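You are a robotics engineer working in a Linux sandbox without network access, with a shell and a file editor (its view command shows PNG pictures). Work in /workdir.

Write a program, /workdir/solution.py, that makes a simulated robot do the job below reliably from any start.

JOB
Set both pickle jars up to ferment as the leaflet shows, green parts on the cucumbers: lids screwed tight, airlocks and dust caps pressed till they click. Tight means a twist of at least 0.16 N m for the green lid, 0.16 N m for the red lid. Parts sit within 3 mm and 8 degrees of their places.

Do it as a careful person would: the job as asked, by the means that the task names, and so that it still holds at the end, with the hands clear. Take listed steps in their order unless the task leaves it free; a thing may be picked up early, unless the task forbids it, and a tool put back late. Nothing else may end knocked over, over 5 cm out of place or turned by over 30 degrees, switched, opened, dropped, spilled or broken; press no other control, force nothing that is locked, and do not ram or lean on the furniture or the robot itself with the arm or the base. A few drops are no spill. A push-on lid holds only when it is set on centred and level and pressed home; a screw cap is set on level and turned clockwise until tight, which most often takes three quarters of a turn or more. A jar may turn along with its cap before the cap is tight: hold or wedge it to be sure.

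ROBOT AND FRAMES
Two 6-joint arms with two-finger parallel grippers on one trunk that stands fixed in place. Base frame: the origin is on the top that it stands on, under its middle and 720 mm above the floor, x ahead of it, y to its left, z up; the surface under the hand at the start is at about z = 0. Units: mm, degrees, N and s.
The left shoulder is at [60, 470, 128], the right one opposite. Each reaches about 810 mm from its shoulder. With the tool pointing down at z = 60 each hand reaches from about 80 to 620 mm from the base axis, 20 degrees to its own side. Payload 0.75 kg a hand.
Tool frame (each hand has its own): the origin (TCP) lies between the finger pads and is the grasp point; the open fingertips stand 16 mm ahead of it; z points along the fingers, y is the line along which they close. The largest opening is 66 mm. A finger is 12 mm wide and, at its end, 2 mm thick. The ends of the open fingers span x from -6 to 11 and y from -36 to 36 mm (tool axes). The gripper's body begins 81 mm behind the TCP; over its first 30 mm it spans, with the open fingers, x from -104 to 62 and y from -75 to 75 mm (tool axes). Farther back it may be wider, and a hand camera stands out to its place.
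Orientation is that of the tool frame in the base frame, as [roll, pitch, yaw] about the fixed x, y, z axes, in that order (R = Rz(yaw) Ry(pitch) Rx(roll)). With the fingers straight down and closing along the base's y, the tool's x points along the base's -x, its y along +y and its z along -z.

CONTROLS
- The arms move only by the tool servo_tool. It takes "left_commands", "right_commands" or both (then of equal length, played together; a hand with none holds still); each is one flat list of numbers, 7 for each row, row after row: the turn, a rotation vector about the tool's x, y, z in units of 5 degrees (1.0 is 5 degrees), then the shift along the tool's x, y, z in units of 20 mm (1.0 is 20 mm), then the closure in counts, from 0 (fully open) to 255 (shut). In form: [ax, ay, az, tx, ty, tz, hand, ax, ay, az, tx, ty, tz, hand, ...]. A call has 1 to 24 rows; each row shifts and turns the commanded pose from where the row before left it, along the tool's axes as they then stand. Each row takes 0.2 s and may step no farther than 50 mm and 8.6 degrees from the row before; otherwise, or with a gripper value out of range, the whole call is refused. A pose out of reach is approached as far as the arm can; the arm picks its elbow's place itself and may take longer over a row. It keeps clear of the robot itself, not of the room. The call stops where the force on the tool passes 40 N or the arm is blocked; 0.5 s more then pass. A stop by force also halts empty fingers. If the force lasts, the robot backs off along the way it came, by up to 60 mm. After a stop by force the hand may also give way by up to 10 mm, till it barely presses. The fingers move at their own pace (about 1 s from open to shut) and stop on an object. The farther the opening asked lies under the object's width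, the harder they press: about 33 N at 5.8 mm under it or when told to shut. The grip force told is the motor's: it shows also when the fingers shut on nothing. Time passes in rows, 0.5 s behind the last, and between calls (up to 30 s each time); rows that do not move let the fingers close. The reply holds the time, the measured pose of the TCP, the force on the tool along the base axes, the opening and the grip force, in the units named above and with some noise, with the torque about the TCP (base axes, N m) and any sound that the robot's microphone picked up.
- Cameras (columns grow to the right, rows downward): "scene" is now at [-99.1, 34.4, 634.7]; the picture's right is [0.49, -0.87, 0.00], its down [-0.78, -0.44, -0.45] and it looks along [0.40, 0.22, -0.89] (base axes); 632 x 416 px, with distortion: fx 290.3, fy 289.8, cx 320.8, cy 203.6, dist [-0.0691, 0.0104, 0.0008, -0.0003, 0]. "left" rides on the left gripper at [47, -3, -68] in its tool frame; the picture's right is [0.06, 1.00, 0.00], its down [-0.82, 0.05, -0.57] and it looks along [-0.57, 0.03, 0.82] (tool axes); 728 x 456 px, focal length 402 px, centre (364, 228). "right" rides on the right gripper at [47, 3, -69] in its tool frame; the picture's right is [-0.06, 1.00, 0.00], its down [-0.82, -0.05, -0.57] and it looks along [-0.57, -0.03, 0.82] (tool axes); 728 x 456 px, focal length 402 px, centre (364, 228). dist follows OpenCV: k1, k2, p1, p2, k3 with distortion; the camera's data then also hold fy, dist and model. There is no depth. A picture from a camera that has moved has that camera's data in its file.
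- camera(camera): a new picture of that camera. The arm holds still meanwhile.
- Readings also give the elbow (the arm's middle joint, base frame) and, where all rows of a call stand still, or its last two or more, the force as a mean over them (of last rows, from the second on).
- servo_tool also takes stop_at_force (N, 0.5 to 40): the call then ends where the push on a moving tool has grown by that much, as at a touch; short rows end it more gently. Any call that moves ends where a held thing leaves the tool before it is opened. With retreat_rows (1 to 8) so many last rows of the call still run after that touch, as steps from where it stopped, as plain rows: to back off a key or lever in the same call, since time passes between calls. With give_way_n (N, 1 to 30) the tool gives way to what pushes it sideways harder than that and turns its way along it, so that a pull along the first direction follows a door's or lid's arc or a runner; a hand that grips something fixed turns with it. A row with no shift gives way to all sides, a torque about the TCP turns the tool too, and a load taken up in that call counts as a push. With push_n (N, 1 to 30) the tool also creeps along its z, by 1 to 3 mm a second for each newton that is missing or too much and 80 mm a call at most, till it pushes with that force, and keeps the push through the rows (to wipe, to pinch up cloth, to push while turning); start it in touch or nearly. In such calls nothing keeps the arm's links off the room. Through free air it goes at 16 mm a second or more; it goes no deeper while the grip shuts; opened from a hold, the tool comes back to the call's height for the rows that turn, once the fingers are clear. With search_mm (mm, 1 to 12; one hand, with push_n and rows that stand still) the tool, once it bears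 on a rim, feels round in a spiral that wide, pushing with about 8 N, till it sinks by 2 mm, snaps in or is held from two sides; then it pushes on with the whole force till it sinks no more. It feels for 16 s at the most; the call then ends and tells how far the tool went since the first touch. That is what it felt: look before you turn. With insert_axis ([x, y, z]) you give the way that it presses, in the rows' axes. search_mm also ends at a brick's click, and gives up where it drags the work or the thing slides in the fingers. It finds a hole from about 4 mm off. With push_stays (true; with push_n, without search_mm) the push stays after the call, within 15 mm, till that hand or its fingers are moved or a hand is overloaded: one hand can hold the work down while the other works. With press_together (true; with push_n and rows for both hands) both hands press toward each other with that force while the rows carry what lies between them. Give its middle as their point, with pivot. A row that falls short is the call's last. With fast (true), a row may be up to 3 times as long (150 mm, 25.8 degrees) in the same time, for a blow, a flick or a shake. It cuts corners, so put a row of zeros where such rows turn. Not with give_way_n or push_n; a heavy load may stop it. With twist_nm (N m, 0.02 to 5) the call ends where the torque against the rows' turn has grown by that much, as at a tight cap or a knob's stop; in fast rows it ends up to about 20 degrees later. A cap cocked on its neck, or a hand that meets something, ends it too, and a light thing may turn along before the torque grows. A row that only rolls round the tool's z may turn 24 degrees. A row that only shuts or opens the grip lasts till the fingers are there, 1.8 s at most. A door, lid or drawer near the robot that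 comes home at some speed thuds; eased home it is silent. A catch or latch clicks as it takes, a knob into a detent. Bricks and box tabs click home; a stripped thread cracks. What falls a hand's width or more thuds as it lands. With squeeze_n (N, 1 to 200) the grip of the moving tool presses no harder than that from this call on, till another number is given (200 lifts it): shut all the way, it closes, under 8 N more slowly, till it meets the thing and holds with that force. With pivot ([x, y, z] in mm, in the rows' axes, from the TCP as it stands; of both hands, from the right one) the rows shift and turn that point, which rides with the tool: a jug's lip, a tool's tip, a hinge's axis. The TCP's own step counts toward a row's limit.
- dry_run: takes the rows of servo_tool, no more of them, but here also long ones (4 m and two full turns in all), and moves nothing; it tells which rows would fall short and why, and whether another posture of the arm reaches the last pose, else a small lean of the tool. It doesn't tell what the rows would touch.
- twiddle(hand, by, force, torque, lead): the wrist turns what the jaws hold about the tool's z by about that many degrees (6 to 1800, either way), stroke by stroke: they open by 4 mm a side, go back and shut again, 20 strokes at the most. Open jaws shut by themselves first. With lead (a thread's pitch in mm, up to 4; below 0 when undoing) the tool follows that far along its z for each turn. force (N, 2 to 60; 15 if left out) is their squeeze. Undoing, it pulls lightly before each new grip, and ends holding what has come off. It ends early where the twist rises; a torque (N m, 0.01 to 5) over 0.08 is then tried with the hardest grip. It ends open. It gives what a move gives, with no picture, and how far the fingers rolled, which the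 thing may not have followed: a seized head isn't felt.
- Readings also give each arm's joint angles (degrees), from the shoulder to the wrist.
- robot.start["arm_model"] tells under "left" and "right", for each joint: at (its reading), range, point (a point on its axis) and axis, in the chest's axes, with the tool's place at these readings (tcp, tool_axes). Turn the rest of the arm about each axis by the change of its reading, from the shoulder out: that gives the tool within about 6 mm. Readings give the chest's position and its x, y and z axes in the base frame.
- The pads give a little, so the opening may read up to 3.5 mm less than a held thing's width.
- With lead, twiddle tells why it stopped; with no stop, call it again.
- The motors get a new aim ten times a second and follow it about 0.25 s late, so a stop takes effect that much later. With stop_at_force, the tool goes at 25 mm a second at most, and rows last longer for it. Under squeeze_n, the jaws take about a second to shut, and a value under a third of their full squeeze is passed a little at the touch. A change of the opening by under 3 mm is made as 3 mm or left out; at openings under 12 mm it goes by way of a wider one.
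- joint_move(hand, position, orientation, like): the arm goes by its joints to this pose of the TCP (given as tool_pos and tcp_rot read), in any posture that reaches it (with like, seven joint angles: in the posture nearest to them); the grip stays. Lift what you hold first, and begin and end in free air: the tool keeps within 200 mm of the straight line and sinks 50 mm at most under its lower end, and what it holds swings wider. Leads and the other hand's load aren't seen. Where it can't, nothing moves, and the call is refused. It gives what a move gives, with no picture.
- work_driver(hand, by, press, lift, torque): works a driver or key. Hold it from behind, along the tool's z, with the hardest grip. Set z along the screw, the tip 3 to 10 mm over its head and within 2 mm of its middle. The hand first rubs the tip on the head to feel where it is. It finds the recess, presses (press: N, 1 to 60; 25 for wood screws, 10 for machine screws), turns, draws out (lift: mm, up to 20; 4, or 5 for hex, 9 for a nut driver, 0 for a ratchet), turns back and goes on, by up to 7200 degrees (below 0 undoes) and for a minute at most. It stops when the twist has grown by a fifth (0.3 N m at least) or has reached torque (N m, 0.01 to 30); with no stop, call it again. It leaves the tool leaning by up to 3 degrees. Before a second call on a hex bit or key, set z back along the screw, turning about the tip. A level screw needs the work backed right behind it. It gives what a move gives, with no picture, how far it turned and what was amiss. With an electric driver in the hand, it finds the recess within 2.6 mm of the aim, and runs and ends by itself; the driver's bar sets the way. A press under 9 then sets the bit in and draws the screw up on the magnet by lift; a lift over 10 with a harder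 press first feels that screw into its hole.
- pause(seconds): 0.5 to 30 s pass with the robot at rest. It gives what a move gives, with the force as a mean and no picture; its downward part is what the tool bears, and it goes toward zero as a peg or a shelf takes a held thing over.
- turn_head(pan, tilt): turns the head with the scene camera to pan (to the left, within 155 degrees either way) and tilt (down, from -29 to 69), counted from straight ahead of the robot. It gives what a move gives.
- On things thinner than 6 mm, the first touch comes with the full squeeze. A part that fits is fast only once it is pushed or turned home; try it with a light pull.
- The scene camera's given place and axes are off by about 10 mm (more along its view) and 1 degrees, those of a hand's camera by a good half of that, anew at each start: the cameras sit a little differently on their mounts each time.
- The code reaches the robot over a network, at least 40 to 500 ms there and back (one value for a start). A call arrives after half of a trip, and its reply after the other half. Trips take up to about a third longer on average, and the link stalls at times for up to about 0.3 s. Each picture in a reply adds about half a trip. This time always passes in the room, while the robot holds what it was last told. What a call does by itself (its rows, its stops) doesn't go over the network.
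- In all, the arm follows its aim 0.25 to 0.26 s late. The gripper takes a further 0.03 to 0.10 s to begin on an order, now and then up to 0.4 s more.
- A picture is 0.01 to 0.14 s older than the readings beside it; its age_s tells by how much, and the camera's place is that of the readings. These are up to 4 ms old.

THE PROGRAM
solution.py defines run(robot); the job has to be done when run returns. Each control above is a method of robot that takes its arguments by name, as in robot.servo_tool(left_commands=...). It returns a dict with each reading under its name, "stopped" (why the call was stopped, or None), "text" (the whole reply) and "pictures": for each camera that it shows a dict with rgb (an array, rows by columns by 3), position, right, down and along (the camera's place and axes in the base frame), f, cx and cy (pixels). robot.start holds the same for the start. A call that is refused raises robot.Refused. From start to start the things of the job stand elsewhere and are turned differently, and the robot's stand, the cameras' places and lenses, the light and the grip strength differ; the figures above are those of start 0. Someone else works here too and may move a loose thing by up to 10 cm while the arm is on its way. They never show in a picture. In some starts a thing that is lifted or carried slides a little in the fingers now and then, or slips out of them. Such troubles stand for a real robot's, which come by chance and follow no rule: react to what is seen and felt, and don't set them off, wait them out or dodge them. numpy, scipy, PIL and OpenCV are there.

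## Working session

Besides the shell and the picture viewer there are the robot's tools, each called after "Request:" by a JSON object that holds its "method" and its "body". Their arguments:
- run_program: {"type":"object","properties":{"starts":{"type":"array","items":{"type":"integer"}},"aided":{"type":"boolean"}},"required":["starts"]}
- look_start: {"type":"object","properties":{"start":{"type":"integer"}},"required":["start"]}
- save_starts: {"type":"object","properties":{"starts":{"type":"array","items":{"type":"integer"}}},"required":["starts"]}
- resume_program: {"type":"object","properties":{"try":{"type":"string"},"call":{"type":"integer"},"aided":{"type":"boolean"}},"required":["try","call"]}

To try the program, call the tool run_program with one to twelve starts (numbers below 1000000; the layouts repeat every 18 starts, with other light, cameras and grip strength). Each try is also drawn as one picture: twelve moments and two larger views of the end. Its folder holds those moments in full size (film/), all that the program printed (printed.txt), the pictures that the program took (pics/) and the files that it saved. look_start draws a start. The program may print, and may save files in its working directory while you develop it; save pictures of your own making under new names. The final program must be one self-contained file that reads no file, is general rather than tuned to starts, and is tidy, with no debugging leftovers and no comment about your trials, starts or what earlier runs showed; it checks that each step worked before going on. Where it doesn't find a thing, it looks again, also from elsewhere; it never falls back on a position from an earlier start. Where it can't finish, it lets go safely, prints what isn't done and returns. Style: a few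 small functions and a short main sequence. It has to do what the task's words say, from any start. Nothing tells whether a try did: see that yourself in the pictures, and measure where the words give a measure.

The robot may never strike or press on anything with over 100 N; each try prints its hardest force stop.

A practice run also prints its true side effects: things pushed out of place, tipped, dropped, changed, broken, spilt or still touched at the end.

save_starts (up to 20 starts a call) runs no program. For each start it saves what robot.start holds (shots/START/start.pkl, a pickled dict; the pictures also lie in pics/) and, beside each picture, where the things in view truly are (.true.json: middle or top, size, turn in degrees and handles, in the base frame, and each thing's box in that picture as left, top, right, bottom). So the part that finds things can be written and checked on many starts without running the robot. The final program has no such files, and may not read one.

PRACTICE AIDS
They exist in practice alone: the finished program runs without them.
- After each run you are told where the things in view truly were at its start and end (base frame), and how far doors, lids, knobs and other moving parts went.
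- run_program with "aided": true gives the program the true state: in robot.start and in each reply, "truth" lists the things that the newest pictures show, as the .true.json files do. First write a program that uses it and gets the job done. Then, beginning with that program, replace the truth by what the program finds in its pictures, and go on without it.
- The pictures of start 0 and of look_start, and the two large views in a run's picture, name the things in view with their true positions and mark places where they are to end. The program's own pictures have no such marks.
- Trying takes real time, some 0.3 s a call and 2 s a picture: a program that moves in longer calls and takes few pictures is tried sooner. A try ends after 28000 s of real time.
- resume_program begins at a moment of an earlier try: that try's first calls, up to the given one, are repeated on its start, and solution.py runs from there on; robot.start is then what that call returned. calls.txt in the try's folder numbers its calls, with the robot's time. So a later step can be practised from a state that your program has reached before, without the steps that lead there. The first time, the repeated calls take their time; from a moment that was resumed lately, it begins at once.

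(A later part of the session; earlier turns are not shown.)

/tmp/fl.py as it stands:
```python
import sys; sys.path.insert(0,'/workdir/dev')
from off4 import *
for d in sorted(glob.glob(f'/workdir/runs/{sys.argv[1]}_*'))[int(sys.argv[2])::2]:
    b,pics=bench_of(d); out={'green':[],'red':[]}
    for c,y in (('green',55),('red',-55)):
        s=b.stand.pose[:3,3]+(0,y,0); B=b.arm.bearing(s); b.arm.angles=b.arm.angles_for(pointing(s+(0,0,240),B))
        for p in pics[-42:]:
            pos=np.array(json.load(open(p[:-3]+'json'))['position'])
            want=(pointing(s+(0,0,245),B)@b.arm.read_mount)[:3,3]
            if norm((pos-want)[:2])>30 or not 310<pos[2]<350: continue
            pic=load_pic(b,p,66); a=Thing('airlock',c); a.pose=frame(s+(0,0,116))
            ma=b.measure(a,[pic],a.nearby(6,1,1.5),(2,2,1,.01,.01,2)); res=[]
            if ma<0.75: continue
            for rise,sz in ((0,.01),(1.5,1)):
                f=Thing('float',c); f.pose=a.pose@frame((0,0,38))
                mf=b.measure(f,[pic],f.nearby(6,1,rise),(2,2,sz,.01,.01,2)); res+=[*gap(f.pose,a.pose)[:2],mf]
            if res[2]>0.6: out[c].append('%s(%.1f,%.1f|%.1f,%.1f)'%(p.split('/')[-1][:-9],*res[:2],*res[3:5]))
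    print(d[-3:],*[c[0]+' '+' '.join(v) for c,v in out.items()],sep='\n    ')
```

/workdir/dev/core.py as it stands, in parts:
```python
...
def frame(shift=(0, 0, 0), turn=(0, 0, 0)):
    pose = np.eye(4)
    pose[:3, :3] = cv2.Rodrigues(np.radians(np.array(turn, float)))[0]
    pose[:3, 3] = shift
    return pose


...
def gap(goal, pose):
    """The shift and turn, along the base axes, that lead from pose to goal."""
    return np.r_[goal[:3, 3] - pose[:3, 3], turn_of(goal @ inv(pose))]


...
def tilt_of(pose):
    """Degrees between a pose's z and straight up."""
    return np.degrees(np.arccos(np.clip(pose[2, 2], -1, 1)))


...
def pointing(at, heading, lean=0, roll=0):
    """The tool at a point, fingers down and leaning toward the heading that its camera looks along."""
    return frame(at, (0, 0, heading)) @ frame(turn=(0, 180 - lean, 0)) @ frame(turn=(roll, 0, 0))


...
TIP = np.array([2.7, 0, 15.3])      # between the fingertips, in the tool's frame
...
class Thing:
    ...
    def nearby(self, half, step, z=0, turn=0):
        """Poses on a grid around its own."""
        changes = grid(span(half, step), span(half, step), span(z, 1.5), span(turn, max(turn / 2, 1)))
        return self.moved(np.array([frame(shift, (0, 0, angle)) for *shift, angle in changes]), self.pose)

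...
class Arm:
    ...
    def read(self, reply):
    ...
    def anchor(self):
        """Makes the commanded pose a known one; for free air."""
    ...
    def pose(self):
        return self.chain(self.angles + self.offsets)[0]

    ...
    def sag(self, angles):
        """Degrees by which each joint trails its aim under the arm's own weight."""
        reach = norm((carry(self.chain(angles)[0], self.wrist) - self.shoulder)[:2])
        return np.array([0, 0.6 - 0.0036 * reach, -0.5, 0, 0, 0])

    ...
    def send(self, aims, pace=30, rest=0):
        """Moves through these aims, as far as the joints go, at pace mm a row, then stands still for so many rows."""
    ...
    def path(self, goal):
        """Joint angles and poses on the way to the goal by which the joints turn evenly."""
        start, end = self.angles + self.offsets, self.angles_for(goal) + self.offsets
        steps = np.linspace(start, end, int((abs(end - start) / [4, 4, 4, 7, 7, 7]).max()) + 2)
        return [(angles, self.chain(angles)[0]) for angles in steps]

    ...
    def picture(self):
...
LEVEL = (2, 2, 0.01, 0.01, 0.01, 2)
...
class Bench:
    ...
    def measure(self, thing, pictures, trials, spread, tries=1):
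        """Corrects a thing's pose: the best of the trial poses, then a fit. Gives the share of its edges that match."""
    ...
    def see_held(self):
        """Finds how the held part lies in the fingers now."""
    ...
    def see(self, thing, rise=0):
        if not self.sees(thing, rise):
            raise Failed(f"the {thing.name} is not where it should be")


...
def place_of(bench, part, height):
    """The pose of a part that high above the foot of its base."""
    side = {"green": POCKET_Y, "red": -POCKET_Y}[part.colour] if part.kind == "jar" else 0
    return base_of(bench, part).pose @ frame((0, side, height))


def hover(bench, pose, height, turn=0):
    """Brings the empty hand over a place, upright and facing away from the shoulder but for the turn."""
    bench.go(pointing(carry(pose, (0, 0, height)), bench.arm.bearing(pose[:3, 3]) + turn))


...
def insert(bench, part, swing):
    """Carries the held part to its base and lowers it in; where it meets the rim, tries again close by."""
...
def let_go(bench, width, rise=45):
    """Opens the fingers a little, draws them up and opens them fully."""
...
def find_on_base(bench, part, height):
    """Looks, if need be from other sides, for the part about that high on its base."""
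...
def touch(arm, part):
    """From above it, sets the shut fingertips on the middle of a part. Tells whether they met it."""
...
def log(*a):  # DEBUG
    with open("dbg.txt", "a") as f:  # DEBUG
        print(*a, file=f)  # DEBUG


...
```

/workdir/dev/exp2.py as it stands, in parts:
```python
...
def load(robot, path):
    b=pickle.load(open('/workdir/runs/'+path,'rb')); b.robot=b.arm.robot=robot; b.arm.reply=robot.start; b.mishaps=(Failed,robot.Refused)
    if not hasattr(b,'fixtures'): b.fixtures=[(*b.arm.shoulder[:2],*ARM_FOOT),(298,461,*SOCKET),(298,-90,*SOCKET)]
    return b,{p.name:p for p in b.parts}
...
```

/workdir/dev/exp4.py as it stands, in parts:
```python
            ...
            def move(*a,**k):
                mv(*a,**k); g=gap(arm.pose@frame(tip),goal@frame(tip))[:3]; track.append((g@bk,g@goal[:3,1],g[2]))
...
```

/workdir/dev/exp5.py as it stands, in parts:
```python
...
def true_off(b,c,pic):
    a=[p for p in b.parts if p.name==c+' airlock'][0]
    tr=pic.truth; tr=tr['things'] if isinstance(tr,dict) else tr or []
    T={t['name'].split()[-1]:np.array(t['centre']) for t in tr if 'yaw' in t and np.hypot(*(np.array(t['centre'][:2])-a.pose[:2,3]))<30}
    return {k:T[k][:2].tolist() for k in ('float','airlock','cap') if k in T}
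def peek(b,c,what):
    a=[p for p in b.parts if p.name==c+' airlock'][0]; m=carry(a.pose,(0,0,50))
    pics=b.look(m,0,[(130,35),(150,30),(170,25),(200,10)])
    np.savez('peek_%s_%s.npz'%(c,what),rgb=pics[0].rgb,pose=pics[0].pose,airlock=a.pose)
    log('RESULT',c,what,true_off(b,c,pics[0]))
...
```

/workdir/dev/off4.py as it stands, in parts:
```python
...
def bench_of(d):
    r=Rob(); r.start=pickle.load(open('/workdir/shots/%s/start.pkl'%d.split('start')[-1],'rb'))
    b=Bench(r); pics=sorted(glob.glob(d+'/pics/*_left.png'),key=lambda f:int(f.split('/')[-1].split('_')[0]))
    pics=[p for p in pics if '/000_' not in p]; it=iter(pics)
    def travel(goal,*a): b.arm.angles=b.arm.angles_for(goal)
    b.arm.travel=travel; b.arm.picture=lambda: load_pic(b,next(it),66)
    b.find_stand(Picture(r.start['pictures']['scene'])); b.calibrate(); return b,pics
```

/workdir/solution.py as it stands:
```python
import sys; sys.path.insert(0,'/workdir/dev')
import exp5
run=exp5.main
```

Request:
{"method": "resume_program", "body": {"try": "044_start200", "call": 692, "aided": true}}

```text
start 200: the program ran to its end; ended at 1740 s after 647 calls; force stops 0; side effects: none; picture: runs/050_start200/film.png
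truly, at the start (base frame, mm): cucumber jar middle [320.0, 365.0, 65.0], turned -90.0 degrees; pickle weight middle [225.0, 255.0, 24.0], turned -90.0 degrees; airlock float middle [220.0, 503.0, 29.0], turned -90.0 degrees; onion jar middle [320.0, 5.0, 65.0], turned -90.0 degrees; pickle weight middle [225.0, 115.0, 24.0], turned -90.0 degrees; airlock float middle [220.0, -133.0, 29.0], turned -90.0 degrees; green lid middle [226.0, 345.0, 24.0], turned -90.0 degrees; green airlock middle [295.0, 460.0, 51.0], turned -90.0 degrees; green dust cap middle [220.0, 433.0, 18.0], turned -90.0 degrees; red lid middle [226.0, 25.0, 24.0], turned -90.0 degrees; red airlock middle [295.0, -90.0, 51.0], turned -90.0 degrees; red dust cap middle [220.0, -63.0, 18.0], turned -90.0 degrees; teal gym shorts middle [409.0, -324.0, 34.0], its own corners (two of the hem, then the upper outer ends) [[363.0, -314.0, 1.0], [372.0, -443.0, 1.0], [476.0, -442.0, 5.0], [502.0, -294.0, 2.0]], the middle of its top edge [429.0, -400.0, 1.0], 18% lying open; pickling leaflet middle [555.0, 435.0, 133.0], turned -90.0 degrees; jar stand middle [330.0, 185.0, 27.0], turned -90.0 degrees; pickling board middle [300.0, 185.0, 11.0], turned -90.0 degrees
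truly, at the end (base frame, mm): cucumber jar middle [328.0, 240.0, 75.0], turned -93.0 degrees; airlock float middle [329.0, 239.0, 182.0], turned -149.0 degrees; onion jar middle [327.0, 131.0, 75.0], turned -93.0 degrees; pickle weight middle [327.0, 131.0, 114.0], turned 18.0 degrees; airlock float middle [328.0, 130.0, 182.0], turned -69.0 degrees; green lid middle [328.0, 240.0, 126.0], turned 120.0 degrees; green airlock middle [328.0, 240.0, 166.0], turned -130.0 degrees; green dust cap middle [328.0, 240.0, 203.0], turned -118.0 degrees; red lid middle [327.0, 131.0, 126.0], turned 145.0 degrees; red airlock middle [327.0, 131.0, 166.0], turned -69.0 degrees; red dust cap middle [327.0, 131.0, 203.0], turned -68.0 degrees; teal gym shorts middle [409.0, -324.0, 34.0], its own corners (two of the hem, then the upper outer ends) [[363.0, -314.0, 1.0], [372.0, -443.0, 1.0], [476.0, -442.0, 5.0], [502.0, -294.0, 2.0]], the middle of its top edge [429.0, -400.0, 1.0], 18% lying open; jar stand middle [328.0, 185.0, 27.0], turned -91.0 degrees; pickling board middle [300.0, 185.0, 11.0], turned -90.0 degrees; pickling leaflet middle [555.0, 435.0, 133.0], turned -90.0 degrees
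```

```bash
cd /workdir && cp dev/final_047.py solution.py; grep -E "RESULT|under load|levelled|HEARD|SEAT" runs/050_start200/dbg.txt | cut -c1-170; grep -E "press (12|20|28)" runs/050_start200/dbg.txt
```

```text
  SEAT green float [ 0.8 -1.  -0.5 -0.  -0.   0. ]
  SEAT red float [ 1.1 -0.8 -1.1  0.  -0.   0.1]
RESULT red before {'float': [330.0, 129.0], 'airlock': [329.0, 130.0]}
     levelled [-0.7  0.8  0.9 -0.6 -0.3  0.2] -2.38
  SEAT red cap [-0.4  0.5  0.5  0.  -0.   0. ]
RESULT red set {'float': [330.0, 129.0], 'airlock': [329.0, 130.0], 'cap': [329.0, 130.0]}
      HEARD snap
   under load {'float': [329.0, 129.0], 'airlock': [328.0, 130.0], 'cap': [328.0, 130.0]}
RESULT red push0_0.7 {'float': [330.0, 129.0], 'airlock': [329.0, 130.0], 'cap': [329.0, 130.0]}
   under load {'float': [330.0, 128.0], 'airlock': [329.0, 130.0], 'cap': [329.0, 129.0]}
RESULT red push1_0.7 {'float': [330.0, 129.0], 'airlock': [329.0, 130.0], 'cap': [329.0, 130.0]}
   under load {'float': [329.0, 128.0], 'airlock': [328.0, 129.0], 'cap': [328.0, 129.0]}
RESULT red push2_0.7 {'float': [330.0, 128.0], 'airlock': [328.0, 129.0], 'cap': [328.0, 129.0]}
   under load {'float': [329.0, 129.0], 'airlock': [328.0, 130.0], 'cap': [328.0, 130.0]}
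RESULT red push3_0 {'float': [329.0, 129.0], 'airlock': [328.0, 130.0], 'cap': [328.0, 130.0]}
   under load {'float': [328.0, 129.0], 'airlock': [327.0, 130.0], 'cap': [327.0, 130.0]}
RESULT red push4_0 {'float': [329.0, 129.0], 'airlock': [328.0, 130.0], 'cap': [328.0, 130.0]}
   under load {'float': [328.0, 130.0], 'airlock': [327.0, 131.0], 'cap': [327.0, 131.0]}
RESULT red push5_0 {'float': [328.0, 129.0], 'airlock': [327.0, 131.0], 'cap': [327.0, 131.0]}
RESULT green before {'float': [330.0, 239.0], 'airlock': [330.0, 240.0]}
     levelled [ 0.  -0.3  0.3  0.1  0.   0.2] -1.44
  SEAT green cap [-0.5  0.1  0.7 -0.  -0.  -0. ]
RESULT green set {'float': [330.0, 239.0], 'airlock': [330.0, 240.0], 'cap': [329.0, 240.0]}
      HEARD snap
   under load {'float': [330.0, 239.0], 'airlock': [329.0, 240.0], 'cap': [329.0, 240.0]}
RESULT green push0_0.7 {'float': [330.0, 239.0], 'airlock': [329.0, 240.0], 'cap': [329.0, 240.0]}
   under load {'float': [330.0, 239.0], 'airlock': [329.0, 240.0], 'cap': [329.0, 240.0]}
RESULT green push1_0.7 {'float': [330.0, 239.0], 'airlock': [329.0, 240.0], 'cap': [329.0, 240.0]}
   under load {'float': [330.0, 239.0], 'airlock': [329.0, 240.0], 'cap': [329.0, 240.0]}
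RESULT green push2_0.7 {'float': [330.0, 239.0], 'airlock': [329.0, 240.0], 'cap': [329.0, 240.0]}
   under load {'float': [329.0, 239.0], 'airlock': [328.0, 241.0], 'cap': [328.0, 241.0]}
RESULT green push3_0 {'float': [329.0, 239.0], 'airlock': [329.0, 240.0], 'cap': [329.0, 240.0]}
   under load {'float': [329.0, 239.0], 'airlock': [328.0, 241.0], 'cap': [328.0, 241.0]}
RESULT green push4_0 {'float': [329.0, 239.0], 'airlock': [328.0, 241.0], 'cap': [328.0, 241.0]}
   under load {'float': [329.0, 239.0], 'airlock': [328.0, 240.0], 'cap': [328.0, 241.0]}
RESULT green push5_0 {'float': [329.0, 239.0], 'airlock': [328.0, 240.0], 'cap': [328.0, 240.0]}
     press 12 [-0.6  0.5 -0.3] [-0.7, 0.4, 11.7] aim [ 1.3 -1.3]
     press 20 [ 0.3 -0.  -1.5] [0.1, 0.0, 21.1] aim [ 1.9 -1.9]
     press 28 [-0.1  0.1 -1.6] [0.9, -0.3, 27.7] aim [ 1.3 -1.6]
     press 12 [-0.4  0.6 -0. ] [-2.0, 0.2, 12.8] aim [ 0.7 -1. ]
     press 20 [-0.3  0.2 -0.2] [-1.5, 3.0, 16.4] aim [ 1.8 -2.2]
     press 28 [-0.2 -0.2 -0.4] [-1.4, 3.0, 23.6] aim [ 2.3 -2.1]
     press 12 [-0.4  1.1 -0.1] [0.4, -1.3, 12.1] aim [ 0.6 -0.9]
     press 20 [-0.3  0.5 -0.3] [-0.4, 2.4, 19.2] aim [ 1.4 -3.2]
     press 28 [-0.3  0.  -0.5] [-2.8, 4.6, 23.0] aim [ 2. -4.]
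     press 12 [-0.5  0.5 -0.2] [-0.8, 0.6, 10.2] aim [0. 0.]
     press 20 [-0.7  0.8 -0.2] [0.3, -1.1, 20.7] aim [0. 0.]
     press 28 [-0.6  0.9 -0.3] [3.1, -3.1, 32.2] aim [0. 0.]
     press 12 [-0.3  0.4 -0. ] [1.2, -0.8, 14.8] aim [0. 0.]
     press 20 [-0.6  0.9  0.1] [1.8, -1.9, 20.9] aim [0. 0.]
     press 28 [-0.7  1.1  0. ] [2.8, -2.3, 30.7] aim [0. 0.]
     press 12 [-0.3  0.3 -0.1] [0.1, -1.2, 15.2] aim [0. 0.]
     press 20 [-0.6  0.6 -0.1] [-0.1, 0.0, 19.1] aim [0. 0.]
     press 28 [-0.7  1.  -0.2] [2.1, -2.4, 31.2] aim [0. 0.]
     press 12 [-0.5  0.4 -0.3] [0.5, -0.4, 15.5] aim [ 0.3 -0.3]
     press 20 [-0.2  0.3 -0.5] [-0.6, 1.2, 19.1] aim [ 0.8 -0.9]
     press 28 [-0.6  0.1 -1.3] [-0.9, 0.6, 23.6] aim [ 2.2 -1.6]
     press 12 [-0.3  0.  -0.1] [0.9, -0.2, 14.9] aim [ 0.6 -0.3]
     press 20 [-0.3  0.1 -0.3] [0.1, -0.4, 23.7] aim [ 1.2 -0.4]
     press 28 [-0.8  0.5 -0.2] [0.4, 0.3, 26.0] aim [ 2.5 -0.9]
     press 12 [-0.5  0.3 -0.1] [-0.5, 0.0, 14.6] aim [ 0.8 -0.3]
     press 20 [-0.6  0.4 -0.2] [-1.2, 1.0, 21.4] aim [ 2.4 -1.2]
     press 28 [-0.5  0.1 -0.3] [-1.5, 2.4, 27.8] aim [ 3.8 -1.9]
     press 12 [-0.4 -0.  -0.1] [0.3, -0.5, 15.7] aim [0. 0.]
     press 20 [-0.7  0.6 -0.2] [1.8, -1.7, 21.8] aim [0. 0.]
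     press 28 [-0.9  0.9 -0.3] [2.5, -1.4, 31.4] aim [0. 0.]
     press 12 [-0.5  0.1 -0.2] [2.4, -1.9, 17.5] aim [0. 0.]
     press 20 [-0.7  0.3 -0.3] [2.3, -1.9, 24.7] aim [0. 0.]
     press 28 [-1.2  0.7 -0.5] [0.9, -1.4, 29.5] aim [0. 0.]
     press 12 [-0.3  0.3 -0.2] [1.6, -0.8, 17.2] aim [0. 0.]
     press 20 [-0.4  0.4 -0.2] [0.9, 0.4, 23.2] aim [0. 0.]
     press 28 [-0.6  0.4 -0.4] [1.8, -1.2, 29.7] aim [0. 0.]
```

```bash
cd /workdir && ls runs/047_start307/pics | grep left.png | tail -10; cat dev/mont.py | head -30; cat dev/off4.py
```

```text
876_left.png
879_left.png
902_left.png
905_left.png
909_left.png
923_left.png
928_left.png
950_left.png
953_left.png
984_left.png
import sys,cv2,numpy as np
# mont.py out cols scale files...
out,cols,sc=sys.argv[1],int(sys.argv[2]),float(sys.argv[3])
ims=[]
for f in sys.argv[4:]:
    im=cv2.imread(f)
    if sc!=1: im=cv2.resize(im,None,fx=sc,fy=sc,interpolation=cv2.INTER_AREA if sc<1 else cv2.INTER_CUBIC)
    cv2.putText(im,f.split('/')[-1][:24],(4,im.shape[0]-6),0,0.5,(0,255,255),1)
    ims.append(im)
h=max(i.shape[0] for i in ims);w=max(i.shape[1] for i in ims)
ims=[cv2.copyMakeBorder(i,0,h-i.shape[0],0,w-i.shape[1],0) for i in ims]
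while len(ims)%cols: ims.append(np.zeros_like(ims[0]))
cv2.imwrite(out,np.vstack([np.hstack(ims[i:i+cols]) for i in range(0,len(ims),cols)]))
"""calibrates offline from a final (no debug) run's pictures"""
import sys; sys.path.insert(0,'/workdir/dev')
from off3 import *
class Rob:
    Refused=KeyError
    def joint_move(self,**k): raise KeyError
def bench_of(d):
    r=Rob(); r.start=pickle.load(open('/workdir/shots/%s/start.pkl'%d.split('start')[-1],'rb'))
    b=Bench(r); pics=sorted(glob.glob(d+'/pics/*_left.png'),key=lambda f:int(f.split('/')[-1].split('_')[0]))
    pics=[p for p in pics if '/000_' not in p]; it=iter(pics)
    def travel(goal,*a): b.arm.angles=b.arm.angles_for(goal)
    b.arm.travel=travel; b.arm.picture=lambda: load_pic(b,next(it),66)
    b.find_stand(Picture(r.start['pictures']['scene'])); b.calibrate(); return b,pics
```

```bash
cd /workdir && python - <<'E'
import cv2,numpy as np
ims=[]
for n in (876,902,909,928,950,953,984):
    im=cv2.imread(f'runs/047_start307/pics/{n}_left.png')[20:330,230:500]
    im=cv2.resize(im,None,fx=1.5,fy=1.5,interpolation=cv2.INTER_CUBIC); cv2.putText(im,str(n),(4,20),0,0.7,(0,255,255),2); ims.append(im)
ims.append(np.zeros_like(ims[0]))
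cv2.imwrite('/tmp/m.png',np.vstack([np.hstack(ims[:4]),np.hstack(ims[4:])]))
E
```

```text
(no output)
```

View /tmp/m.png

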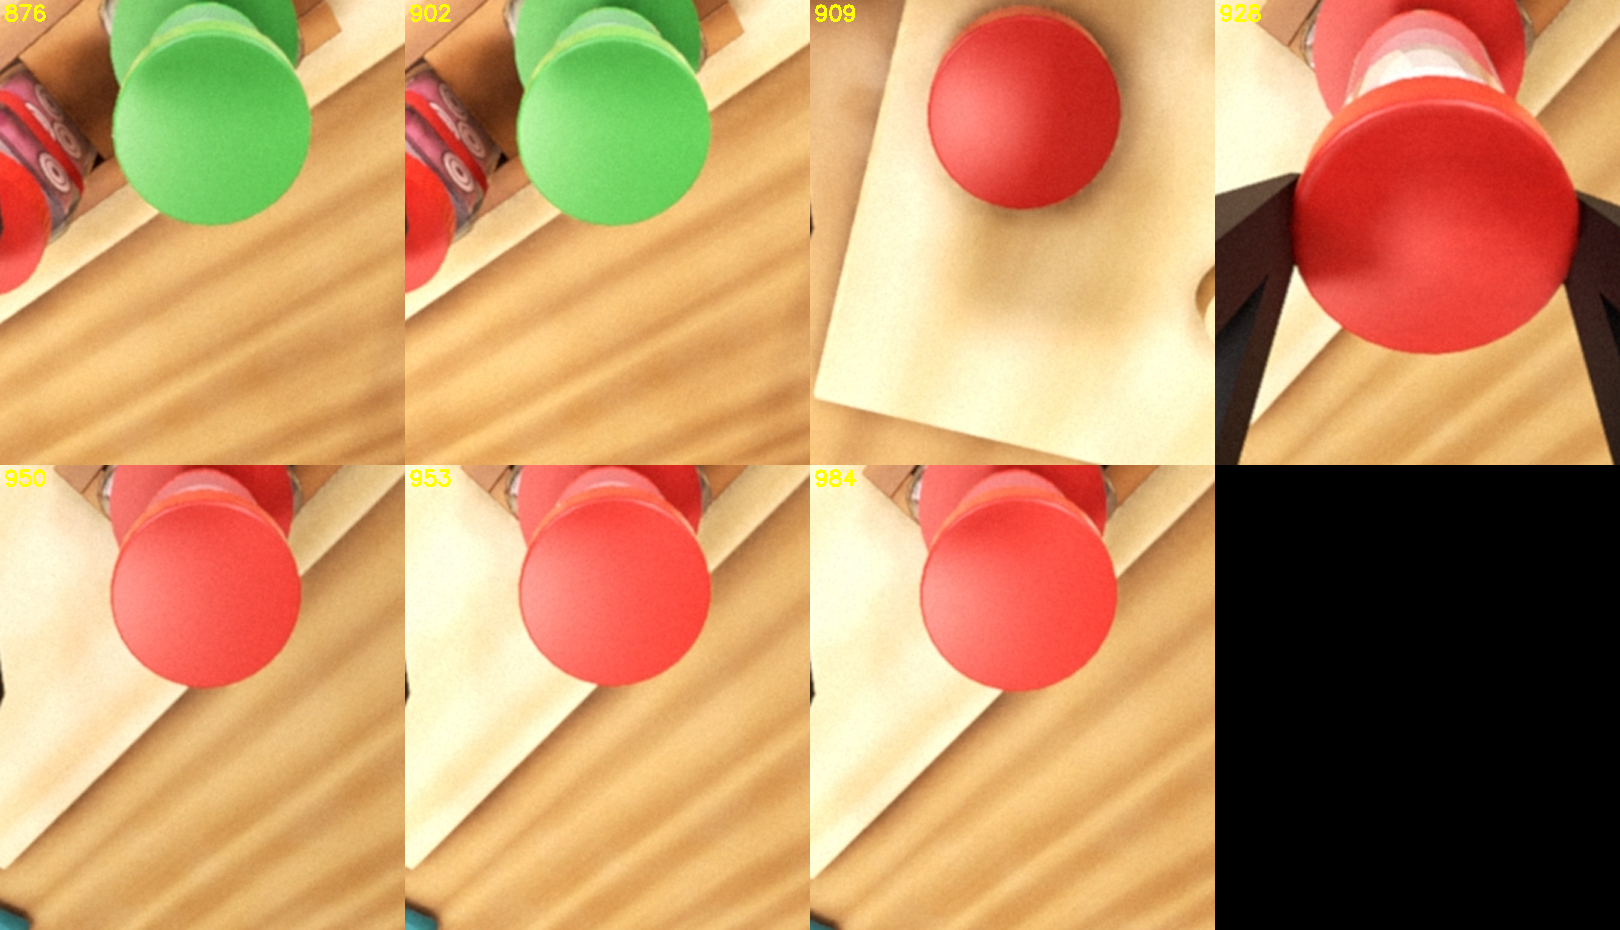

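```bash
cd /workdir && grep -E "camera|joint_move" runs/047_start300/calls.txt | tail -12; tail -1 runs/047_start300/calls.txt
cat > /tmp/mk.py <<'E'
import sys; sys.path.insert(0,'/workdir/dev')
from off4 import *
for s in (307,300):
    b,pics=bench_of(f'/workdir/runs/047_start{s}'); del b.arm.travel, b.arm.picture
    b.robot=b.arm.robot=None; b.mishaps=None; b.arm.reply=None
    for p in b.parts:
        y=55 if p.colour=='green' else -55
        z=dict(jar=10,weight=90.5,lid=102,airlock=115.5,float=153.5,cap=186.5)[p.kind]
        p.pose=frame(b.stand.pose[:3,3]+(0,y,z)); b.placed.append(p)
    pickle.dump(b,open(f'/workdir/runs/047_start{s}/state_cap.pkl','wb')); print(b.stand.pose.round(2))
E
cd /tmp && python mk.py
```

```text
901 1030.7 s camera
921 1053.4 s joint_move
925 1057.0 s camera
928 1059.9 s camera
932 1063.6 s camera
949 1079.2 s camera
954 1087.1 s camera
974 1109.6 s joint_move
978 1112.9 s camera
981 1114.8 s camera
1006 1146.6 s joint_move
1010 1150.2 s camera
1012 1152.5 s servo_tool
[[  1.     0.02  -0.   325.91]
 [ -0.02   1.    -0.   177.98]
 [  0.     0.     1.    11.74]
 [  0.     0.     0.     1.  ]]
[[  1.    -0.02  -0.   333.07]
 [  0.02   1.    -0.   196.01]
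 [  0.     0.     1.    11.94]
 [  0.     0.     0.     1.  ]]
```

```bash
cd /workdir && cat >> dev/exp5.py <<'E'
def late(robot):
    s=307 if robot.start['time_s']>1140 else 300
    b,P=load(robot,f'047_start{s}/state_cap.pkl'); arm=b.arm; arm.closure=0
    arm.read(robot.pause(seconds=0.5)); arm.anchor(); part=P['red cap']
    find_on_base(b,part,71); d=frame(gap(part.pose,place_of(b,part,71))[:3])
    for p in b.parts:
        if p.colour=='red' and p is not part: p.pose=d@p.pose
    peek(b,'red','set')
    for k in range(2):
        arm.sounds=''; hover(b,part.pose,part.top+55); b.see(part,3); touch(arm,part)
        log('   touched',true_off(b,'red',arm.picture()))
        start=arm.pose
        for force in np.arange(6,31,2):
            if arm.clicked: break
            arm.move(start,2,rest=3,force=force)
            log('     press',force,gap(arm.pose,start)[:3].round(1),arm.reply['left_ft_force'],true_off(b,'red',arm.picture()))
        let_go(b,0); peek(b,'red','push%d'%k)
E
cat > solution.py <<'E'
import sys; sys.path.insert(0,'/workdir/dev')
import exp5
run=exp5.late
E
```

```text
(no output)
```

Request:
{"method": "resume_program", "body": {"try": "047_start307", "call": 892, "aided": true}}

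```text
start 307: the program ran to its end; ended at 1260 s after 95 calls; force stops 0; side effects: none; picture: runs/051_start307/film.png
truly, at the start (base frame, mm): cucumber jar middle [320.0, 365.0, 65.0], turned -90.0 degrees; pickle weight middle [225.0, 255.0, 24.0], turned -90.0 degrees; airlock float middle [220.0, 503.0, 29.0], turned -90.0 degrees; onion jar middle [320.0, 5.0, 65.0], turned -90.0 degrees; pickle weight middle [225.0, 115.0, 24.0], turned -90.0 degrees; airlock float middle [220.0, -133.0, 29.0], turned -90.0 degrees; green lid middle [226.0, 345.0, 24.0], turned -90.0 degrees; green airlock middle [295.0, 460.0, 51.0], turned -90.0 degrees; green dust cap middle [220.0, 433.0, 18.0], turned -90.0 degrees; red lid middle [226.0, 25.0, 24.0], turned -90.0 degrees; red airlock middle [295.0, -90.0, 51.0], turned -90.0 degrees; red dust cap middle [220.0, -63.0, 18.0], turned -90.0 degrees; teal gym shorts middle [409.0, -324.0, 34.0], its own corners (two of the hem, then the upper outer ends) [[363.0, -314.0, 1.0], [372.0, -443.0, 1.0], [476.0, -442.0, 5.0], [502.0, -294.0, 2.0]], the middle of its top edge [429.0, -400.0, 1.0], 18% lying open; jar stand middle [330.0, 185.0, 27.0], turned -90.0 degrees; pickling board middle [300.0, 185.0, 11.0], turned -90.0 degrees; pickling leaflet middle [543.0, 540.0, 133.0], turned -91.0 degrees
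truly, at the end (base frame, mm): cucumber jar middle [331.0, 242.0, 75.0], turned -93.0 degrees; onion jar middle [329.0, 132.0, 75.0], turned -93.0 degrees; airlock float middle [328.0, 135.0, 182.0], turned -70.0 degrees; green lid middle [331.0, 242.0, 126.0], turned 125.0 degrees; green airlock middle [331.0, 242.0, 166.0], turned -132.0 degrees; green dust cap middle [331.0, 242.0, 203.0], turned -116.0 degrees; red lid middle [329.0, 132.0, 126.0], turned -161.0 degrees; red airlock middle [329.0, 132.0, 166.0], turned -71.0 degrees; red dust cap middle [329.0, 132.0, 203.0], turned -68.0 degrees; teal gym shorts middle [409.0, -324.0, 34.0], its own corners (two of the hem, then the upper outer ends) [[363.0, -314.0, 1.0], [372.0, -443.0, 1.0], [476.0, -442.0, 5.0], [502.0, -294.0, 2.0]], the middle of its top edge [429.0, -400.0, 1.0], 18% lying open; jar stand middle [330.0, 187.0, 27.0], turned -91.0 degrees; pickling board middle [300.0, 185.0, 11.0], turned -90.0 degrees
```

```bash
cd /workdir && cp dev/final_047.py solution.py; grep -E "RESULT|touched|press|HEARD|SEAT" runs/051_start307/dbg.txt | cut -c1-190
```

```text
  SEAT red cap [-0.8  1.2  0.8  0.  -0.   0. ]
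RESULT red set {'float': [329.0, 134.0], 'airlock': [330.0, 131.0], 'cap': [330.0, 131.0]}
   touched {'float': [329.0, 134.0], 'airlock': [330.0, 131.0], 'cap': [330.0, 131.0]}
     press 6 [0.  0.1 0.1] [1.9, -1.7, 12.3] {'float': [329.0, 134.0], 'airlock': [330.0, 131.0], 'cap': [330.0, 131.0]}
     press 8 [-0.4  0.4  0.1] [-1.0, 0.3, 10.9] {'float': [329.0, 134.0], 'airlock': [330.0, 131.0], 'cap': [330.0, 131.0]}
     press 10 [-0.4  0.4  0. ] [2.1, -2.2, 14.2] {'float': [329.0, 134.0], 'airlock': [330.0, 131.0], 'cap': [330.0, 131.0]}
     press 12 [-0.3  0.3 -0.1] [-0.4, -0.1, 15.3] {'float': [329.0, 134.0], 'airlock': [330.0, 131.0], 'cap': [330.0, 131.0]}
     press 14 [-0.4  0.4  0.1] [-0.1, -0.1, 14.5] {'float': [329.0, 134.0], 'airlock': [330.0, 131.0], 'cap': [330.0, 131.0]}
      HEARD snap
     press 16 [-0.2  0.5 -0.7] [1.8, -1.5, 18.2] {'float': [329.0, 134.0], 'airlock': [330.0, 131.0], 'cap': [330.0, 131.0]}
RESULT red push0 {'float': [329.0, 134.0], 'airlock': [330.0, 131.0], 'cap': [330.0, 131.0]}
   touched {'float': [329.0, 134.0], 'airlock': [330.0, 131.0], 'cap': [330.0, 131.0]}
     press 6 [0.1 0.4 0.2] [1.8, -3.3, 11.9] {'float': [329.0, 134.0], 'airlock': [330.0, 131.0], 'cap': [330.0, 131.0]}
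     press 8 [-0.2  0.5  0.2] [-0.5, 0.7, 9.2] {'float': [329.0, 134.0], 'airlock': [330.0, 131.0], 'cap': [330.0, 131.0]}
     press 10 [-0.2  0.4  0.2] [0.9, -0.9, 14.3] {'float': [329.0, 134.0], 'airlock': [330.0, 131.0], 'cap': [330.0, 131.0]}
     press 12 [-0.2  0.3  0.2] [-0.7, 0.4, 13.1] {'float': [329.0, 134.0], 'airlock': [330.0, 131.0], 'cap': [330.0, 131.0]}
     press 14 [-0.2  0.4  0.1] [1.2, -1.3, 18.4] {'float': [329.0, 134.0], 'airlock': [330.0, 131.0], 'cap': [330.0, 131.0]}
     press 16 [-0.3  0.4  0.1] [1.6, -2.2, 19.4] {'float': [329.0, 134.0], 'airlock': [330.0, 131.0], 'cap': [330.0, 131.0]}
     press 18 [-0.4  0.5  0.1] [1.7, -2.4, 22.1] {'float': [329.0, 134.0], 'airlock': [330.0, 131.0], 'cap': [330.0, 131.0]}
     press 20 [-0.6  0.7  0.2] [1.2, -2.2, 20.5] {'float': [328.0, 135.0], 'airlock': [329.0, 132.0], 'cap': [329.0, 132.0]}
     press 22 [-0.6  0.7  0.2] [2.7, -2.6, 24.9] {'float': [328.0, 135.0], 'airlock': [329.0, 132.0], 'cap': [329.0, 132.0]}
     press 24 [-0.8  0.9  0.2] [0.5, -0.2, 22.8] {'float': [328.0, 135.0], 'airlock': [329.0, 132.0], 'cap': [329.0, 132.0]}
     press 26 [-0.8  0.8  0.1] [3.3, -3.1, 30.0] {'float': [328.0, 135.0], 'airlock': [329.0, 132.0], 'cap': [329.0, 132.0]}
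     press 28 [-0.9  0.9  0.2] [2.1, -0.6, 28.6] {'float': [328.0, 135.0], 'airlock': [329.0, 132.0], 'cap': [329.0, 132.0]}
     press 30 [-0.9  0.9  0.1] [0.8, -1.0, 31.5] {'float': [328.0, 135.0], 'airlock': [329.0, 132.0], 'cap': [329.0, 132.0]}
RESULT red push1 {'float': [328.0, 135.0], 'airlock': [329.0, 132.0], 'cap': [329.0, 132.0]}
```

```bash
cd /workdir && grep -E "camera" runs/047_start307/calls.txt | tail -22 | tr '\n' ';'; ls runs/047_start307/pics | grep left.png | tail -22 | tr '\n' ' '; cd /tmp; python fl.py 047 1 2>&1 | grep -A2 307
```

```text
703 922.5 s camera;707 927.7 s camera;724 945.0 s camera;729 954.3 s camera;746 975.1 s camera;759 989.2 s camera;760 989.5 s camera;763 992.8 s camera;767 999.3 s camera;776 1009.5 s camera;781 1018.7 s camera;794 1033.4 s camera;820 1063.5 s camera;823 1065.8 s camera;845 1093.7 s camera;848 1097.0 s camera;852 1101.8 s camera;866 1116.6 s camera;871 1124.8 s camera;892 1150.5 s camera;895 1153.0 s camera;925 1189.5 s camera;757_left.png 761_left.png 778_left.png 783_left.png 801_left.png 814_left.png 815_left.png 818_left.png 822_left.png 831_left.png 837_left.png 850_left.png 876_left.png 879_left.png 902_left.png 905_left.png 909_left.png 923_left.png 928_left.png 950_left.png 953_left.png 984_left.png 307
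    g 725(-0.8,-1.9|-0.7,-2.0) 726(-0.8,-1.8|-0.7,-2.0) 753(0.2,-0.7|0.5,-0.9) 754(0.2,-0.7|0.5,-0.9) 818(0.3,-0.7|0.4,-0.8)
    r 814(-0.2,0.3|-0.1,0.2) 815(-0.1,0.2|-0.1,0.3) 905(-0.1,0.2|-0.1,0.2)
```

```bash
cd /workdir && python - <<'E'
import cv2,numpy as np
ims=[]
for n,(y,x) in ((814,(0,270)),(905,(0,270)),(928,(0,270)),(754,(0,270))):
    im=cv2.imread(f'runs/047_start307/pics/{n}_left.png')[y:y+200,x:x+190]
    im=cv2.resize(im,None,fx=2.2,fy=2.2,interpolation=cv2.INTER_CUBIC); cv2.putText(im,str(n),(4,20),0,0.7,(0,255,255),2); ims.append(im)
cv2.imwrite('/tmp/m.png',np.hstack(ims))
E
```

```text
(no output)
```

View /tmp/m.png

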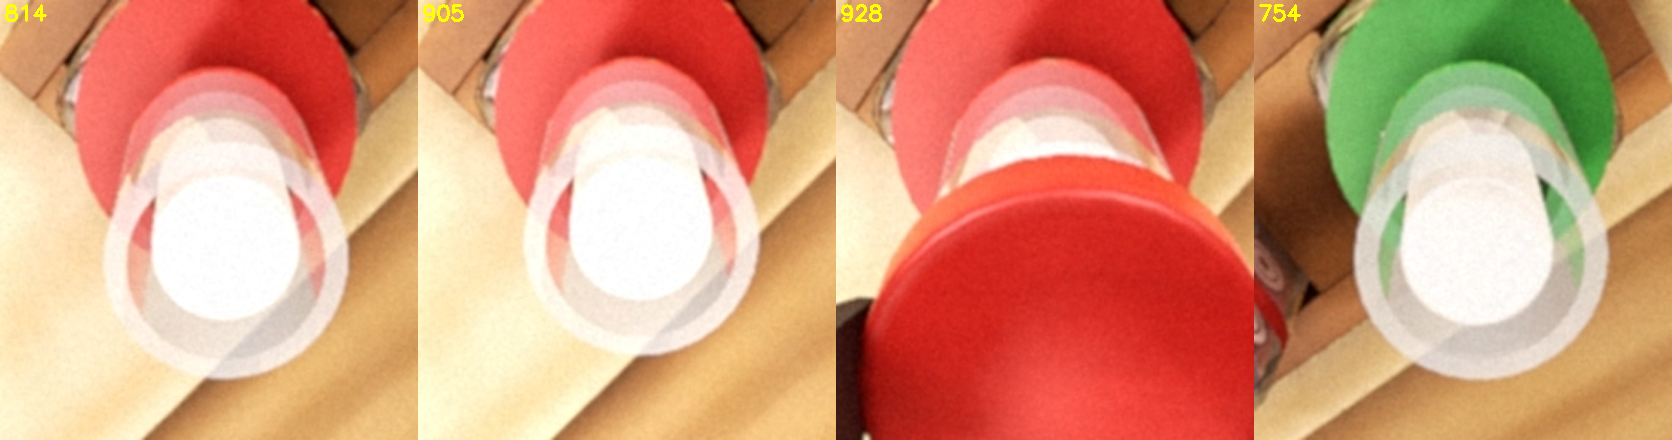

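```bash
cd /workdir && cat >> dev/exp5.py <<'E'
def held_state(robot):
    b,P=load(robot,'047_start307/state_cap.pkl'); arm=b.arm; arm.closure=255
    arm.read(robot.pause(seconds=0.5)); arm.aim=arm.angles+arm.sag(arm.angles); arm.anchor(); part=P['red cap']
    b.placed.remove(part); b.held=part; b.in_hand=inv(pointing((0,0,2.5),0,0)@frame(-TIP)); b.taken_at=frame((216,-70,12))
    pic=b.see_held(); a=P['red airlock']; old=a.pose
    b.measure(a,[pic],a.nearby(3,0.5),LEVEL); d=frame(gap(a.pose,old)[:3])
    for p in b.parts:
        if p.colour=='red' and p is not part and p is not a: p.pose=d@p.pose
    return b,P,part
def trace(b,part):
    arm=b.arm; send=arm.send
    def hooked(*a,**k):
        send(*a,**k); rep=arm.reply; tr=arm.picture()
        g=gap(arm.pose@b.in_hand,place_of(b,part,71))
        log('  T',g[:3].round(1),round(tilt_of(arm.pose@b.in_hand),1),rep['left_ft_force'],rep['left_width'],true_off(b,'red',tr))
    arm.send=hooked
def early(robot):
    b,P,part=held_state(robot); trace(b,part)
    insert(b,part,0); let_go(b,b.arm.opening+7); del b.arm.send; peek(b,'red','set')
E
cat > solution.py <<'E'
import sys; sys.path.insert(0,'/workdir/dev')
import exp5
run=exp5.early
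E
```

```text
(no output)
```

Request:
{"method": "resume_program", "body": {"try": "047_start307", "call": 871, "aided": true}}

```text
start 307: the program ran to its end; ended at 1167 s after 53 calls; force stops 0; side effects: none; picture: runs/052_start307/film.png
truly, at the start (base frame, mm): cucumber jar middle [320.0, 365.0, 65.0], turned -90.0 degrees; pickle weight middle [225.0, 255.0, 24.0], turned -90.0 degrees; airlock float middle [220.0, 503.0, 29.0], turned -90.0 degrees; onion jar middle [320.0, 5.0, 65.0], turned -90.0 degrees; pickle weight middle [225.0, 115.0, 24.0], turned -90.0 degrees; airlock float middle [220.0, -133.0, 29.0], turned -90.0 degrees; green lid middle [226.0, 345.0, 24.0], turned -90.0 degrees; green airlock middle [295.0, 460.0, 51.0], turned -90.0 degrees; green dust cap middle [220.0, 433.0, 18.0], turned -90.0 degrees; red lid middle [226.0, 25.0, 24.0], turned -90.0 degrees; red airlock middle [295.0, -90.0, 51.0], turned -90.0 degrees; red dust cap middle [220.0, -63.0, 18.0], turned -90.0 degrees; teal gym shorts middle [409.0, -324.0, 34.0], its own corners (two of the hem, then the upper outer ends) [[363.0, -314.0, 1.0], [372.0, -443.0, 1.0], [476.0, -442.0, 5.0], [502.0, -294.0, 2.0]], the middle of its top edge [429.0, -400.0, 1.0], 18% lying open; jar stand middle [330.0, 185.0, 27.0], turned -90.0 degrees; pickling board middle [300.0, 185.0, 11.0], turned -90.0 degrees; pickling leaflet middle [543.0, 540.0, 133.0], turned -91.0 degrees
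truly, at the end (base frame, mm): cucumber jar middle [331.0, 241.0, 75.0], turned -93.0 degrees; onion jar middle [330.0, 131.0, 75.0], turned -93.0 degrees; airlock float middle [329.0, 132.0, 182.0], turned -70.0 degrees; green lid middle [331.0, 241.0, 126.0], turned 125.0 degrees; green airlock middle [331.0, 241.0, 166.0], turned -132.0 degrees; green dust cap middle [331.0, 241.0, 203.0], turned -116.0 degrees; red lid middle [330.0, 131.0, 126.0], turned -161.0 degrees; red airlock middle [330.0, 131.0, 166.0], turned -71.0 degrees; red dust cap middle [330.0, 131.0, 204.0], turned -62.0 degrees; teal gym shorts middle [409.0, -324.0, 34.0], its own corners (two of the hem, then the upper outer ends) [[363.0, -314.0, 1.0], [372.0, -443.0, 1.0], [476.0, -442.0, 5.0], [502.0, -294.0, 2.0]], the middle of its top edge [429.0, -400.0, 1.0], 18% lying open; jar stand middle [331.0, 186.0, 27.0], turned -91.0 degrees; pickling board middle [300.0, 185.0, 11.0], turned -90.0 degrees
```

```bash
cd /workdir && cp dev/final_047.py solution.py; grep -E "^  T|RESULT|levelled|in hand|HOP" runs/052_start307/dbg.txt | sed "s/'//g; s/\.0\([],]\)/\1/g" | cut -c1-170
```

```text
   in hand [ 2.2   0.02 17.94] [  0.2   0.3 -57.3] 39.5
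  T [-1.1  0.1 23.5] 0.1 [-0.6, 1.2, -1.7] 39.5 {float: [330, 131], airlock: [330, 131], cap: [329, 131]}
  T [-0.5 -0.  23.6] 0.1 [-0.8, 0.7, -0.1] 39.5 {float: [330, 131], airlock: [330, 131], cap: [329, 131]}
   in hand [ 2.19  0.02 17.96] [  0.3   0.4 -57.3] 39.5
  T [-0.5  1.4 11.2] 6.5 [3, -4.8, 2.3] 39.5 {float: [330, 131], airlock: [330, 131], cap: [328, 133]}
  T [-0.2  1.  11.5] 6.8 [2.9, -4.2, 1] 39.5 {float: [330, 131], airlock: [330, 131], cap: [329, 133]}
  T [-0.6  1.1 11.8] 6.8 [0.5, -2.2, -2.2] 39.5 {float: [330, 131], airlock: [330, 131], cap: [328, 133]}
  T [-1.1  1.2 12.3] 6.8 [0.7, -0.2, -1.6] 39.5 {float: [330, 131], airlock: [330, 131], cap: [328, 133]}
  T [-1.   0.8 13.7] 6.9 [1.3, -1.3, -0.4] 39.5 {float: [330, 131], airlock: [330, 131], cap: [328, 133]}
  T [-1.1  0.8 14. ] 7.0 [1.7, -1.3, -1.6] 39.5 {float: [330, 131], airlock: [330, 131], cap: [328, 133]}
  T [-0.4  0.5 13.3] 7.2 [2, -3.7, 2] 39.5 {float: [330, 131], airlock: [330, 131], cap: [329, 133]}
  T [-0.7  1.2 11. ] 7.0 [2.3, -2.5, 1.1] 39.5 {float: [330, 131], airlock: [330, 131], cap: [329, 133]}
  T [-0.4  1.2  9.2] 7.0 [2.6, -2.5, 1.9] 39.5 {float: [330, 131], airlock: [330, 131], cap: [328, 133]}
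  T [-0.7  0.8  7.1] 7.1 [1.8, -3, 0.9] 39.5 {float: [330, 131], airlock: [330, 131], cap: [329, 133]}
  T [-0.1  0.1  4.1] 7.3 [2.6, -1.6, 6.1] 39.5 {float: [330, 131], airlock: [330, 131], cap: [329, 132]}
  T [-0.8  0.2  3.7] 7.2 [1.1, -1.6, 0.7] 39.5 {float: [329, 132], airlock: [329, 132], cap: [328, 132]}
  T [-0.1  0.3  1.7] 7.2 [1.5, -1.6, 2.9] 39.5 {float: [328, 133], airlock: [329, 132], cap: [329, 133]}
  T [-0.3  0.   1. ] 7.3 [1.6, -2.5, 4.6] 39.5 {float: [328, 133], airlock: [329, 132], cap: [329, 132]}
  T [-0.2 -0.7  0.4] 7.5 [3, -4.1, 9.2] 39.5 {float: [329, 133], airlock: [329, 132], cap: [329, 132]}
  T [-0.2 -0.1  1.3] 0.3 [-1.5, 2.5, -2.4] 39.5 {float: [329, 132], airlock: [330, 132], cap: [329, 132]}
     levelled [-0.2 -0.1  1.3 -0.2 -0.1 -0. ] -1.95
  T [-0.1  0.1  2.1] 0.2 [-2.4, 4.1, -2] 39.5 {float: [329, 133], airlock: [330, 132], cap: [329, 132]}
  T [-0.   0.1  2.3] 0.2 [-2.6, 2.7, -2.2] 46.5 {float: [329, 132], airlock: [330, 131], cap: [330, 131]}
  T [-0.9  1.2 47.1] 0.7 [-3.1, 4.9, -3.2] 46.5 {float: [329, 132], airlock: [330, 131], cap: [330, 131]}
  T [-1.1  1.4 46.6] 0.6 [-0.8, 2.3, -1.4] 65.5 {float: [329, 132], airlock: [330, 131], cap: [330, 131]}
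RESULT red set {float: [329, 132], airlock: [330, 131], cap: [330, 131]}
```

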